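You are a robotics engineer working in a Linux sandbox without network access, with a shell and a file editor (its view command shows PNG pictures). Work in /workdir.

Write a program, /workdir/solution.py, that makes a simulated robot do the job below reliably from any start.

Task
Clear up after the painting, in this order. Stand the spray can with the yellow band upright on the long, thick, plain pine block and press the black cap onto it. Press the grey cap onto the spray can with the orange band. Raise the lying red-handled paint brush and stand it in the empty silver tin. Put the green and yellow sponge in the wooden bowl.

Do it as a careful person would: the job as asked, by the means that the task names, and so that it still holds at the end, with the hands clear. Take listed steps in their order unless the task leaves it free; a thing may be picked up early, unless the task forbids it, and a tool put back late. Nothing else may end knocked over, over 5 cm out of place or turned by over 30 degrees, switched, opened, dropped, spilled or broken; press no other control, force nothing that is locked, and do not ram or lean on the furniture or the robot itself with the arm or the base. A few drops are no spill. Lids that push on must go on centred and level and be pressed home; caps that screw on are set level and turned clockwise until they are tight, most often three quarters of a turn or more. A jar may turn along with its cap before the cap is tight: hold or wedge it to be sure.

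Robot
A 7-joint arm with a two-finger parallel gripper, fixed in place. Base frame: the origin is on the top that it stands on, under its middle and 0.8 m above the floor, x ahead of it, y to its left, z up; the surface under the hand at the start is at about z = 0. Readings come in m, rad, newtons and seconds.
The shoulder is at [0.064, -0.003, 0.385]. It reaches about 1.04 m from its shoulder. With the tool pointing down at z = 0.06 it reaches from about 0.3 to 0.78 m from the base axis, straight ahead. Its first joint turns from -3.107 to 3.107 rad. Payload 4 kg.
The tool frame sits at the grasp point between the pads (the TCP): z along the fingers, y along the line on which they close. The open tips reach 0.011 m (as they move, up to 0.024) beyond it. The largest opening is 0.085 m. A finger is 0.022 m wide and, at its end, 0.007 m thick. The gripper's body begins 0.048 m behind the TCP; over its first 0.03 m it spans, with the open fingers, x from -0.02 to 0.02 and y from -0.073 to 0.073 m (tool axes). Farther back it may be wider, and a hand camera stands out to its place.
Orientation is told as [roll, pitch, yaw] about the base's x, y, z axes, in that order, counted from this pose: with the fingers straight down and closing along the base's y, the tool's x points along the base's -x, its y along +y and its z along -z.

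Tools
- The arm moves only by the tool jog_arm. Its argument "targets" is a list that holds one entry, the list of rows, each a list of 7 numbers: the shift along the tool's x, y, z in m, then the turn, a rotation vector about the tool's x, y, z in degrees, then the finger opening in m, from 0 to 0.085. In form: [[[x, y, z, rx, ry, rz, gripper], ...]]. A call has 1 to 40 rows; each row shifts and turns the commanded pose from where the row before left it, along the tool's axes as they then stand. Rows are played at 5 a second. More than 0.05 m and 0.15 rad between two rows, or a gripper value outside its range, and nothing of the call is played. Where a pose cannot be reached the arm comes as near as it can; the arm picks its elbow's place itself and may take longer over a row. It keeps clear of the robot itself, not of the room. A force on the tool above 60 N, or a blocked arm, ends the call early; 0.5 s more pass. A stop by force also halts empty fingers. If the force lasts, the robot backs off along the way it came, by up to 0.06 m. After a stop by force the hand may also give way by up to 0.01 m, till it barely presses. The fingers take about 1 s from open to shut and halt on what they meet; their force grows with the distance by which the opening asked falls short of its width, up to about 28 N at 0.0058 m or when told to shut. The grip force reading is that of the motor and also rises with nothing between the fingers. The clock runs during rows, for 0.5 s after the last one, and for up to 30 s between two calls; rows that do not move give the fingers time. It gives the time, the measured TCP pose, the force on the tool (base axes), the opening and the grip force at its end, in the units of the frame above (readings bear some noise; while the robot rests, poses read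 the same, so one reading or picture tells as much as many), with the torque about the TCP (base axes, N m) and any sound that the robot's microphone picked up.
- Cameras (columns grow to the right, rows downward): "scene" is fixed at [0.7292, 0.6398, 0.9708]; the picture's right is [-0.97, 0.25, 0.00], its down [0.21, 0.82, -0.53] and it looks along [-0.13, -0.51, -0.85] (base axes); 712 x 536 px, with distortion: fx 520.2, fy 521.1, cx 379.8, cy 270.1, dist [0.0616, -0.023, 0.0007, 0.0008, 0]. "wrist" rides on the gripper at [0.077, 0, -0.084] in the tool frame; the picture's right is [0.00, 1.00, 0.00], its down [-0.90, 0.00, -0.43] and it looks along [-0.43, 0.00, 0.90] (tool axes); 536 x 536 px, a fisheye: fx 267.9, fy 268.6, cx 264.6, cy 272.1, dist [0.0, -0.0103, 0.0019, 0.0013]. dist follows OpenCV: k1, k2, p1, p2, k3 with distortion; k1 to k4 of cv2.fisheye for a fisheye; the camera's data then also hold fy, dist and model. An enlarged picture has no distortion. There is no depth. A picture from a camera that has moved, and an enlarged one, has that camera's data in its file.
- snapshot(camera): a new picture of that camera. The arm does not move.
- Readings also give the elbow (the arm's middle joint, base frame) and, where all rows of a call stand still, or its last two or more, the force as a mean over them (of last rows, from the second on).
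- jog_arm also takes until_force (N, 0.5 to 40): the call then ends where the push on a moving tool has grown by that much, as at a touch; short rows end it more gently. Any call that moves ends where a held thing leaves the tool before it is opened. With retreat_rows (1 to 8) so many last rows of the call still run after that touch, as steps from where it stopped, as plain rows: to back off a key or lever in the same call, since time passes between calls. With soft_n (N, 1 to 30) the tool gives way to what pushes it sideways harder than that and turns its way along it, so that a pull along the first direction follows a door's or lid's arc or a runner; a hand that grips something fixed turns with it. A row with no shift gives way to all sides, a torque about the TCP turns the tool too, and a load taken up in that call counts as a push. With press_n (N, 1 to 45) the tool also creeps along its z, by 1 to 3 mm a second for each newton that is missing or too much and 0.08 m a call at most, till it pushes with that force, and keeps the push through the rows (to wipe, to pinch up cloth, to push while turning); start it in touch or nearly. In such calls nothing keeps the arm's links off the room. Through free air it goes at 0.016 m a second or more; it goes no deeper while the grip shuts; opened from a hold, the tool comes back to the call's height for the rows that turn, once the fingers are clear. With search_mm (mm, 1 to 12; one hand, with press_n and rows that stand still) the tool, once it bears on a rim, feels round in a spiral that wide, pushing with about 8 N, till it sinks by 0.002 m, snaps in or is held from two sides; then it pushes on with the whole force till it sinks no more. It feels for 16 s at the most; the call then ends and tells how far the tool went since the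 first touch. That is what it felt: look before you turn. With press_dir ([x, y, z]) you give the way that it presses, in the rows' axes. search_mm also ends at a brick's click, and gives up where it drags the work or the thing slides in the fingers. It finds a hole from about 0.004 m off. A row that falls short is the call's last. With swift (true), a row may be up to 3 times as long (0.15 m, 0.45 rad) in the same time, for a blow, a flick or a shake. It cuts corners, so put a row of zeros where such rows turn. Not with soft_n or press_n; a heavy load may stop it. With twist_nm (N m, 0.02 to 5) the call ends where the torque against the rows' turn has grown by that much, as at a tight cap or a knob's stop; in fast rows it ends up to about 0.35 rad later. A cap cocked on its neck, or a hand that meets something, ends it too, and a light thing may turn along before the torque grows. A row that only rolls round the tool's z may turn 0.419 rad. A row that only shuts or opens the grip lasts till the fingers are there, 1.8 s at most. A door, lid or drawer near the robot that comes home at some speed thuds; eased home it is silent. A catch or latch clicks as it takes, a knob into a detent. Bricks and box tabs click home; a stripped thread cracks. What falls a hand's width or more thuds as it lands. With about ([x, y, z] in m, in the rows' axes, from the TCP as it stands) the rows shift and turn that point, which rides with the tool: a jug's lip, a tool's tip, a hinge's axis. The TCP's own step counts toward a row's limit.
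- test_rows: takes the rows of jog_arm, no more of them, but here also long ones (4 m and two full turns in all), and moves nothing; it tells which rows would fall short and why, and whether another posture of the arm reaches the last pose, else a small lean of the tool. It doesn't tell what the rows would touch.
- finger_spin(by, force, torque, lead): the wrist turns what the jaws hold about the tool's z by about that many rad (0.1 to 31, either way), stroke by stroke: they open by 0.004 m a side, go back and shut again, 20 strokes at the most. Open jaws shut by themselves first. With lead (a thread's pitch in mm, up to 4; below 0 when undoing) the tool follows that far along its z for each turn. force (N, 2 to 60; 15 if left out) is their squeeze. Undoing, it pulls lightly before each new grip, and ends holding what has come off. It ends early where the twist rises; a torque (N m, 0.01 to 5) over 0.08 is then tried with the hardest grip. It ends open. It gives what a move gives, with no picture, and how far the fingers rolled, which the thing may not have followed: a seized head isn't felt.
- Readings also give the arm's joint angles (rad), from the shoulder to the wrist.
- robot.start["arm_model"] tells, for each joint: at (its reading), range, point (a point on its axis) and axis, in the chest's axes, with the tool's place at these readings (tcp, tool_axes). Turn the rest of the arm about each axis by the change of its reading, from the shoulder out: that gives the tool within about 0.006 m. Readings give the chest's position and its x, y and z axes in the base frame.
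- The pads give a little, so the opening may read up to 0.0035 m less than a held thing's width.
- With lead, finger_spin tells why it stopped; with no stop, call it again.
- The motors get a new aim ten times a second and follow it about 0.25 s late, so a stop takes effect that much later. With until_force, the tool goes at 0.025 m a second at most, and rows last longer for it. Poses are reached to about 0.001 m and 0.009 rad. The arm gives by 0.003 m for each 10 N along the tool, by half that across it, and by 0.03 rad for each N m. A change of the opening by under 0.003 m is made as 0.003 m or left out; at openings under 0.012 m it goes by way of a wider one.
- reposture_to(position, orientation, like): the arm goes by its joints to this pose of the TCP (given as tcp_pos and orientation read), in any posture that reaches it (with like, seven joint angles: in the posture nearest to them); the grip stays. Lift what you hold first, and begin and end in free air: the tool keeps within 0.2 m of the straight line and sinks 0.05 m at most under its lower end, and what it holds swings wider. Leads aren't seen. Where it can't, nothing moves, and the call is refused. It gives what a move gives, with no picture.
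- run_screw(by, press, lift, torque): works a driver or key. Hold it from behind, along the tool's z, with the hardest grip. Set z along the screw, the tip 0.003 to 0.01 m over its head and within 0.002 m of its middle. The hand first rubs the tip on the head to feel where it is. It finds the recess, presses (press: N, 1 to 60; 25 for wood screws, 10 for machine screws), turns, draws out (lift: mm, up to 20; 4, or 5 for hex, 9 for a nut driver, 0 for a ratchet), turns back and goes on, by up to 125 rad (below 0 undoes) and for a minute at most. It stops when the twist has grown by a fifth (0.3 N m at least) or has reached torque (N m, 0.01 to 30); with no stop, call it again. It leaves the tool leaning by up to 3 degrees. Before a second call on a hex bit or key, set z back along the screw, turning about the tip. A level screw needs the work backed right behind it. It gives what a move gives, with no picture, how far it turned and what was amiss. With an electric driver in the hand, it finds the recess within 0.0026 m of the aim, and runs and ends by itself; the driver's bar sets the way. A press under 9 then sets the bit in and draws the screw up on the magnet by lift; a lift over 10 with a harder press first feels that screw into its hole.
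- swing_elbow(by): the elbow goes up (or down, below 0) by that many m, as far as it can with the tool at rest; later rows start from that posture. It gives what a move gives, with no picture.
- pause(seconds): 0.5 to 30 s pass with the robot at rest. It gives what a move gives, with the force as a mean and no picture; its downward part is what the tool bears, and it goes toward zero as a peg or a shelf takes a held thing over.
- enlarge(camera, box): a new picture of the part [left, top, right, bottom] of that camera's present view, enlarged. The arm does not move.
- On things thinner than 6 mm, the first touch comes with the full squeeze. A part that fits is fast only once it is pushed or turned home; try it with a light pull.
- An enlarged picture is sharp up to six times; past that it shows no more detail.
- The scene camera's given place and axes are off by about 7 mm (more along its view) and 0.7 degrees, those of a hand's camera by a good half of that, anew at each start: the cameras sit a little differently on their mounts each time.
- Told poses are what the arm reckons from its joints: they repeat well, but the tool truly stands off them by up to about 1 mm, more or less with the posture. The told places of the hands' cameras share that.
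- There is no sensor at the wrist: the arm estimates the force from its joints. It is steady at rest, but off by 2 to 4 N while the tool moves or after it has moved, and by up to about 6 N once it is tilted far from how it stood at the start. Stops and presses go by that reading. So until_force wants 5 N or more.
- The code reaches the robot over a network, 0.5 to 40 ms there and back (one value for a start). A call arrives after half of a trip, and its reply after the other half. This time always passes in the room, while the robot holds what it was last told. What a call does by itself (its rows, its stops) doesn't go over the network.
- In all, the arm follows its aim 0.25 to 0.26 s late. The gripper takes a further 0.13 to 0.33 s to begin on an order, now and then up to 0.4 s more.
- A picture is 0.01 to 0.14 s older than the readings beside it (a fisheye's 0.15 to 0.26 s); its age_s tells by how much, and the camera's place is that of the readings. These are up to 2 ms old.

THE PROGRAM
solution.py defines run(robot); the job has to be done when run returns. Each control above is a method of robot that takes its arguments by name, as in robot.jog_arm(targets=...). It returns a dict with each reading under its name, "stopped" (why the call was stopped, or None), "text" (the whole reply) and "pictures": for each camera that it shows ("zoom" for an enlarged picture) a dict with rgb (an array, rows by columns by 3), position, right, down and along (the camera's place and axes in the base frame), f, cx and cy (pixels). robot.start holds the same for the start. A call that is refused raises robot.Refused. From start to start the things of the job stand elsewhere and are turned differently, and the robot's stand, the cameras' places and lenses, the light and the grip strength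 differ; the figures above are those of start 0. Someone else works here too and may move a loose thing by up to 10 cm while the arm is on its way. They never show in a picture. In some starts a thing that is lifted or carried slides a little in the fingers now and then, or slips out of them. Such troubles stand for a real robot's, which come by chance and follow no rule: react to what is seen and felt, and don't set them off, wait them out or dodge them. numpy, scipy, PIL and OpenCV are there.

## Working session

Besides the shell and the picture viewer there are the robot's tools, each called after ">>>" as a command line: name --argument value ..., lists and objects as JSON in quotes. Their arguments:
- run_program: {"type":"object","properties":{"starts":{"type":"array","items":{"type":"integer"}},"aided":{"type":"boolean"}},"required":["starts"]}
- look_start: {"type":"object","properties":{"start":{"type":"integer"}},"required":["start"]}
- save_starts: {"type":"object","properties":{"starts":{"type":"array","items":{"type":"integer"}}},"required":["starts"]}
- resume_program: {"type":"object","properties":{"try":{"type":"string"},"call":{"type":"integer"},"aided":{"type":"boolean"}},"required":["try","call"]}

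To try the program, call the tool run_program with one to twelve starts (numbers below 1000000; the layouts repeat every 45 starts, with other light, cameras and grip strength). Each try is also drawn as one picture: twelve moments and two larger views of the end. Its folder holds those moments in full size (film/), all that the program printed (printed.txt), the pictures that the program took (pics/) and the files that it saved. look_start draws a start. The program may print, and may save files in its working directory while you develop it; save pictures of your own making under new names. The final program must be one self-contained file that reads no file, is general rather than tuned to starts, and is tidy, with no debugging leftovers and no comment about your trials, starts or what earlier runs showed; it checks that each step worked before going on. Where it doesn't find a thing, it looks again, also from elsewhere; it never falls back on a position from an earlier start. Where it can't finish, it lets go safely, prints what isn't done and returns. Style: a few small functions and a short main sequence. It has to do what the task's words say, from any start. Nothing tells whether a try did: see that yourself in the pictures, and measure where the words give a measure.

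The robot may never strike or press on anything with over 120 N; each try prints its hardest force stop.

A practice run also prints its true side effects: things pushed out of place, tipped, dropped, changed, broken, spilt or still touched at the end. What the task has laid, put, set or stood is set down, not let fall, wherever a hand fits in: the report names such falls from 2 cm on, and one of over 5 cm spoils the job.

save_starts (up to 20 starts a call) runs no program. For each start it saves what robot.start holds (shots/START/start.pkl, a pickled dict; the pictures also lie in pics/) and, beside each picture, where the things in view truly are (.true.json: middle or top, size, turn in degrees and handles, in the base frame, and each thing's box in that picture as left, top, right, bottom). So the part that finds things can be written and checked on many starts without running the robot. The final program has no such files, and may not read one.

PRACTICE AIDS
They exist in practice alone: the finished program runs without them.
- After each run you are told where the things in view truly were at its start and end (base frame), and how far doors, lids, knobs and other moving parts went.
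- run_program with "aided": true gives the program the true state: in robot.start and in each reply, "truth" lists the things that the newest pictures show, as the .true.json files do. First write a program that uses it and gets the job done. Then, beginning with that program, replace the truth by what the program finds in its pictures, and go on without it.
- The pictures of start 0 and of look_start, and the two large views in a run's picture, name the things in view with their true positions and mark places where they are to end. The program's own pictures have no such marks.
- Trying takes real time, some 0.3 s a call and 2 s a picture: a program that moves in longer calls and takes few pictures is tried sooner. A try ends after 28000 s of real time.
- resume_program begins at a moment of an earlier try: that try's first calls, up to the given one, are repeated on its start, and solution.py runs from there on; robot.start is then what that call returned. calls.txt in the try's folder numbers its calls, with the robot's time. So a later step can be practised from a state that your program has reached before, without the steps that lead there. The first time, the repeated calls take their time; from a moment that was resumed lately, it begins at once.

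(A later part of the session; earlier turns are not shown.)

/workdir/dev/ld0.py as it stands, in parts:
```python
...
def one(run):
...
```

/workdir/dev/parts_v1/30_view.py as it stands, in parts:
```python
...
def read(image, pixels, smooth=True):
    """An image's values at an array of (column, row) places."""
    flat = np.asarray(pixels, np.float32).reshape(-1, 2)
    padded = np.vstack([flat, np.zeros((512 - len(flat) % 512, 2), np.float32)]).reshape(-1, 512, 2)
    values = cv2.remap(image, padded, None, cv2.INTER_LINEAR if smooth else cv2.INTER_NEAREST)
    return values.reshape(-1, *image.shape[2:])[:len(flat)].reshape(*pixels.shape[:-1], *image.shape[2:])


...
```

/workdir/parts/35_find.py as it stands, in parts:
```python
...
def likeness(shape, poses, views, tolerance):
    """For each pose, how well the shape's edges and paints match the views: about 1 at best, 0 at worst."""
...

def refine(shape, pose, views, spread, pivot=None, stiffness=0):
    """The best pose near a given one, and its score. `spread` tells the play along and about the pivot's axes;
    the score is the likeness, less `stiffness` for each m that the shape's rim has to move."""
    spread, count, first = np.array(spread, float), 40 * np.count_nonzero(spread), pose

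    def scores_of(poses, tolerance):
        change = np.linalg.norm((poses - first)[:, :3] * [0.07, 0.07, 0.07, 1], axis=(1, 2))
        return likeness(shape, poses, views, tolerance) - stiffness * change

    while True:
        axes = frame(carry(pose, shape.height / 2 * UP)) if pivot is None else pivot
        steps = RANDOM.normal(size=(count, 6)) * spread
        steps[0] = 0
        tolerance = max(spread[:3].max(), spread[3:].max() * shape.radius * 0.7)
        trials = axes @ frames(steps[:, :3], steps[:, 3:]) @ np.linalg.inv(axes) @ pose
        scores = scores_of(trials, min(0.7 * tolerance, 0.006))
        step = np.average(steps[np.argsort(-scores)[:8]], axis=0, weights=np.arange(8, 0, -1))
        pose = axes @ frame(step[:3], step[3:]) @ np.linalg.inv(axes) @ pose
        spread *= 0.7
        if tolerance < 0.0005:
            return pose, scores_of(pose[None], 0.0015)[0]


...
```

```bash
cd /workdir; python - <<'E'
p='parts/35_find.py';s=open(p).read()
s=s.replace("return likeness(shape, poses, views, tolerance) - stiffness * change","return likeness(shape, poses, views, tolerance) - doubt * np.minimum(change / 0.025, 1)")
s=s.replace("pivot=None, stiffness=0","pivot=None, doubt=0").replace("the score is the likeness, less `stiffness` for each m that the shape's rim has to move.","the score is the likeness, less up to `doubt` for a pose that is far from the given one.")
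open(p,'w').write(s)
E
time python dev/ld0.py 0.12 cap,brush | cut -c1-200
```

```text
start0 black cap 256: 0.53>0.55 e1 a-0.02 | 0.52>0.52 e1 a-0.02 | 0.48>0.48 e1 a-0.02 | 0.51>0.51 e1 a-0.02 |
start0 grey cap 316: 0.45>0.46 e0 a0.00 | 0.49>0.49 e0 a0.00 | 0.51>0.52 e1 a0.00 | 0.51>0.51 e0 a0.00 |
start0 brush 376: 0.54>0.54 e1 a0.00 | 0.37>0.43 e3 a0.03 | 0.34>0.39 e3 a-0.02 | 0.39>0.40 e3 a-0.02 | 0.38>0.40 e2 a-0.03 | 0.36>0.35 e2 a-0.03 |
start101 black cap 198: 0.51>0.59 e2 a0.01 | 0.48>0.49 e2 a0.01 | 0.53>0.53 e2 a0.01 | 0.54>0.55 e2 a0.01 |
start101 grey cap 263: 0.49>0.50 e1 a-0.00 | 0.51>0.50 e1 a-0.00 | 0.49>0.49 e1 a-0.00 | 0.47>0.47 e1 a-0.00 |
start101 brush 321: 0.46>0.48 e2 a-0.06 | 0.39>0.43 e4 a-0.03 | 0.45>0.45 e3 a-0.03 | 0.46>0.47 e4 a-0.03 | 0.43>0.45 e4 a-0.03 | 0.40>0.43 e4 a-0.02 |
start47 black cap 251: 0.60>0.61 e1 a-0.00 | 0.56>0.61 e2 a-0.00 | 0.59>0.61 e1 a-0.00 | 0.58>0.59 e1 a-0.00 |
start47 black cap 303: 0.59>0.61 e1 a-0.01 | 0.62>0.62 e1 a-0.01 | 0.61>0.62 e1 a-0.01 | 0.60>0.61 e1 a-0.01 | 0.59>0.58 e2 a-0.01 |
start47 black cap 356: 0.60>0.62 e1 a-0.00 | 0.61>0.63 e1 a0.01 | 0.61>0.61 e2 a0.01 | 0.55>0.59 e2 a0.02 |
start47 black cap 405: 0.61>0.62 e2 a0.00 | 0.62>0.63 e2 a0.00 | 0.60>0.61 e2 a0.00 | 0.60>0.61 e1 a0.00 |
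start47 black cap 454: 0.27>0.57 e2 a-0.01 | 0.60>0.60 e2 a-0.01 | 0.43>0.55 e2 a-0.02 | 0.57>0.57 e3 a-0.02 | 0.59>0.59 e2 a-0.02 |
start47 black cap 507: 0.60>0.62 e1 a-0.01 | 0.63>0.63 e1 a-0.01 | 0.59>0.61 e2 a-0.01 | 0.60>0.61 e2 a-0.01 |
start47 black cap 556: 0.57>0.61 e2 a0.04 | 0.61>0.61 e2 a0.04 | 0.59>0.60 e1 a0.04 | 0.57>0.58 e2 a0.04 |
start47 black cap 605: 0.61>0.62 e1 a0.00 | 0.60>0.62 e1 a0.00 | 0.59>0.60 e0 a0.00 | 0.59>0.60 e1 a0.00 |
start47 black cap 654: 0.60>0.62 e1 a-0.01 | 0.63>0.63 e2 a-0.01 | 0.62>0.63 e1 a-0.01 | 0.61>0.61 e1 a-0.01 |
start47 black cap 703: 0.57>0.62 e2 a-0.02 | 0.62>0.62 e2 a-0.02 | 0.60>0.59 e2 a-0.02 | 0.59>0.58 e2 a-0.02 |
start47 black cap 752: 0.59>0.62 e1 a-0.01 | 0.61>0.62 e1 a-0.01 | 0.61>0.61 e2 a-0.01 | 0.60>0.59 e1 a-0.01 |
start47 black cap 801: 0.61>0.62 e2 a-0.00 | 0.61>0.62 e1 a-0.00 | 0.60>0.60 e2 a-0.00 | 0.59>0.60 e2 a-0.00 |
start47 grey cap 846: 0.50>0.51 e1 a0.00 | 0.47>0.51 e2 a-0.00 | 0.52>0.52 e2 a-0.00 | 0.51>0.51 e2 a-0.00 |
start47 brush 912: 0.58>0.58 
start55 black cap 133: 0.56>0.56 e1 a0.00 | 0.43>0.48 e1 a0.01 | 0.50>0.51 e1 a0.01 | 0.52>0.54 e1 a0.01 |
start55 grey cap 196: 0.56>0.56 e1 a-0.00 | 0.48>0.49 e1 a-0.00 | 0.44>0.44 e1 a-0.00 | 0.40>0.40 e1 a-0.00 |
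start55 brush 259: 0.62>0.62 e1 a0.00 | 0.37>0.43 e1 a0.04 | 0.43>0.43 e1 a0.04 | 0.45>0.45 e1 a0.04 | 0.39>0.42 e6 a0.06 | 0.43>0.44 e6 a0.06 |
start61 black cap 190: 0.60>0.66 e1 a-0.01 | 0.61>0.60 e1 a-0.01 | 0.60>0.61 e1 a-0.01 | 0.59>0.58 e2 a-0.01 |
start61 grey cap 250: 0.48>0.52 e2 a-0.00 | 0.53>0.54 e2 a-0.00 | 0.53>0.53 e1 a-0.00 | 0.51>0.51 e1 a-0.00 |
start61 brush 342: 0.64>0.65 e2 a0.00 | 0.51>0.52 e3 a0.00 | 0.47>0.50 e4 a0.00 | 0.49>0.49 e4 a0.00 | 0.47>0.47 e4 a0.00 |
start77 black cap 186: 0.58>0.65 e3 a-0.02 | 0.59>0.60 e3 a-0.02 | 0.59>0.59 e3 a-0.02 | 0.62>0.62 e3 a-0.02 |
start77 grey cap 255: 0.51>0.53 e3 a-0.01 |
start77 grey cap 327: 0.30>0.35 e4 a-0.02 | 0.39>0.40 e3 a-0.02 | 0.39>0.39 e3 a-0.02 | 0.36>0.37 e3 a-0.02 | 0.38>0.39 e4 a-0.02 | 0.38>0.39 e3 a-0.02 | 0.36>0.36 e3 a-0.02 | 0.33>0.40 e3 a-0.03 | 0.
start77 brush 590: 0.46>0.51 e3 a-0.00 | 0.49>0.51 e3 a-0.00 | 0.50>0.52 e2 a-0.00 | 0.54>0.54 e2 a-0.00 |
start77 brush 649: 0.54>0.56 e2 a-0.00 |
start77 brush 685: 0.66>0.66 e3 a-0.00 | 0.21>0.31 e3 a-0.05 | 0.36>0.36 e3 a-0.05 | 0.39>0.39 e3 a-0.05 | 0.36>0.38 e3 a-0.07 | 0.34>0.34 e3 a-0.07 |
start87 black cap 168: 0.57>0.55 e1 a0.00 | 0.51>0.52 e0 a0.00 | 0.54>0.54 e1 a0.00 | 0.50>0.49 e1 a0.00 |
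start87 grey cap 228: 0.45>0.45 e1 a0.00 | 0.48>0.48 e1 a0.00 | 0.49>0.49 e1 a0.00 | 0.44>0.44 e2 a0.00 |
start87 brush 286: 0.51>0.50 e1 a0.00 | 0.55>0.59 e3 a-0.03 | 0.56>0.56 e3 a-0.03 | 0.55>0.55 e3 a-0.03 |
start87 brush 343: 0.62>0.63 e3 a-0.00 | 0.55>0.55 e3 a-0.00 | 0.54>0.54 e2 a-0.00 | 0.55>0.55 e2 a-0.00 | 0.46>0.46 e3 a-0.00 |
real	0m31.596s
user	0m59.951s
sys	0m1.367s
```

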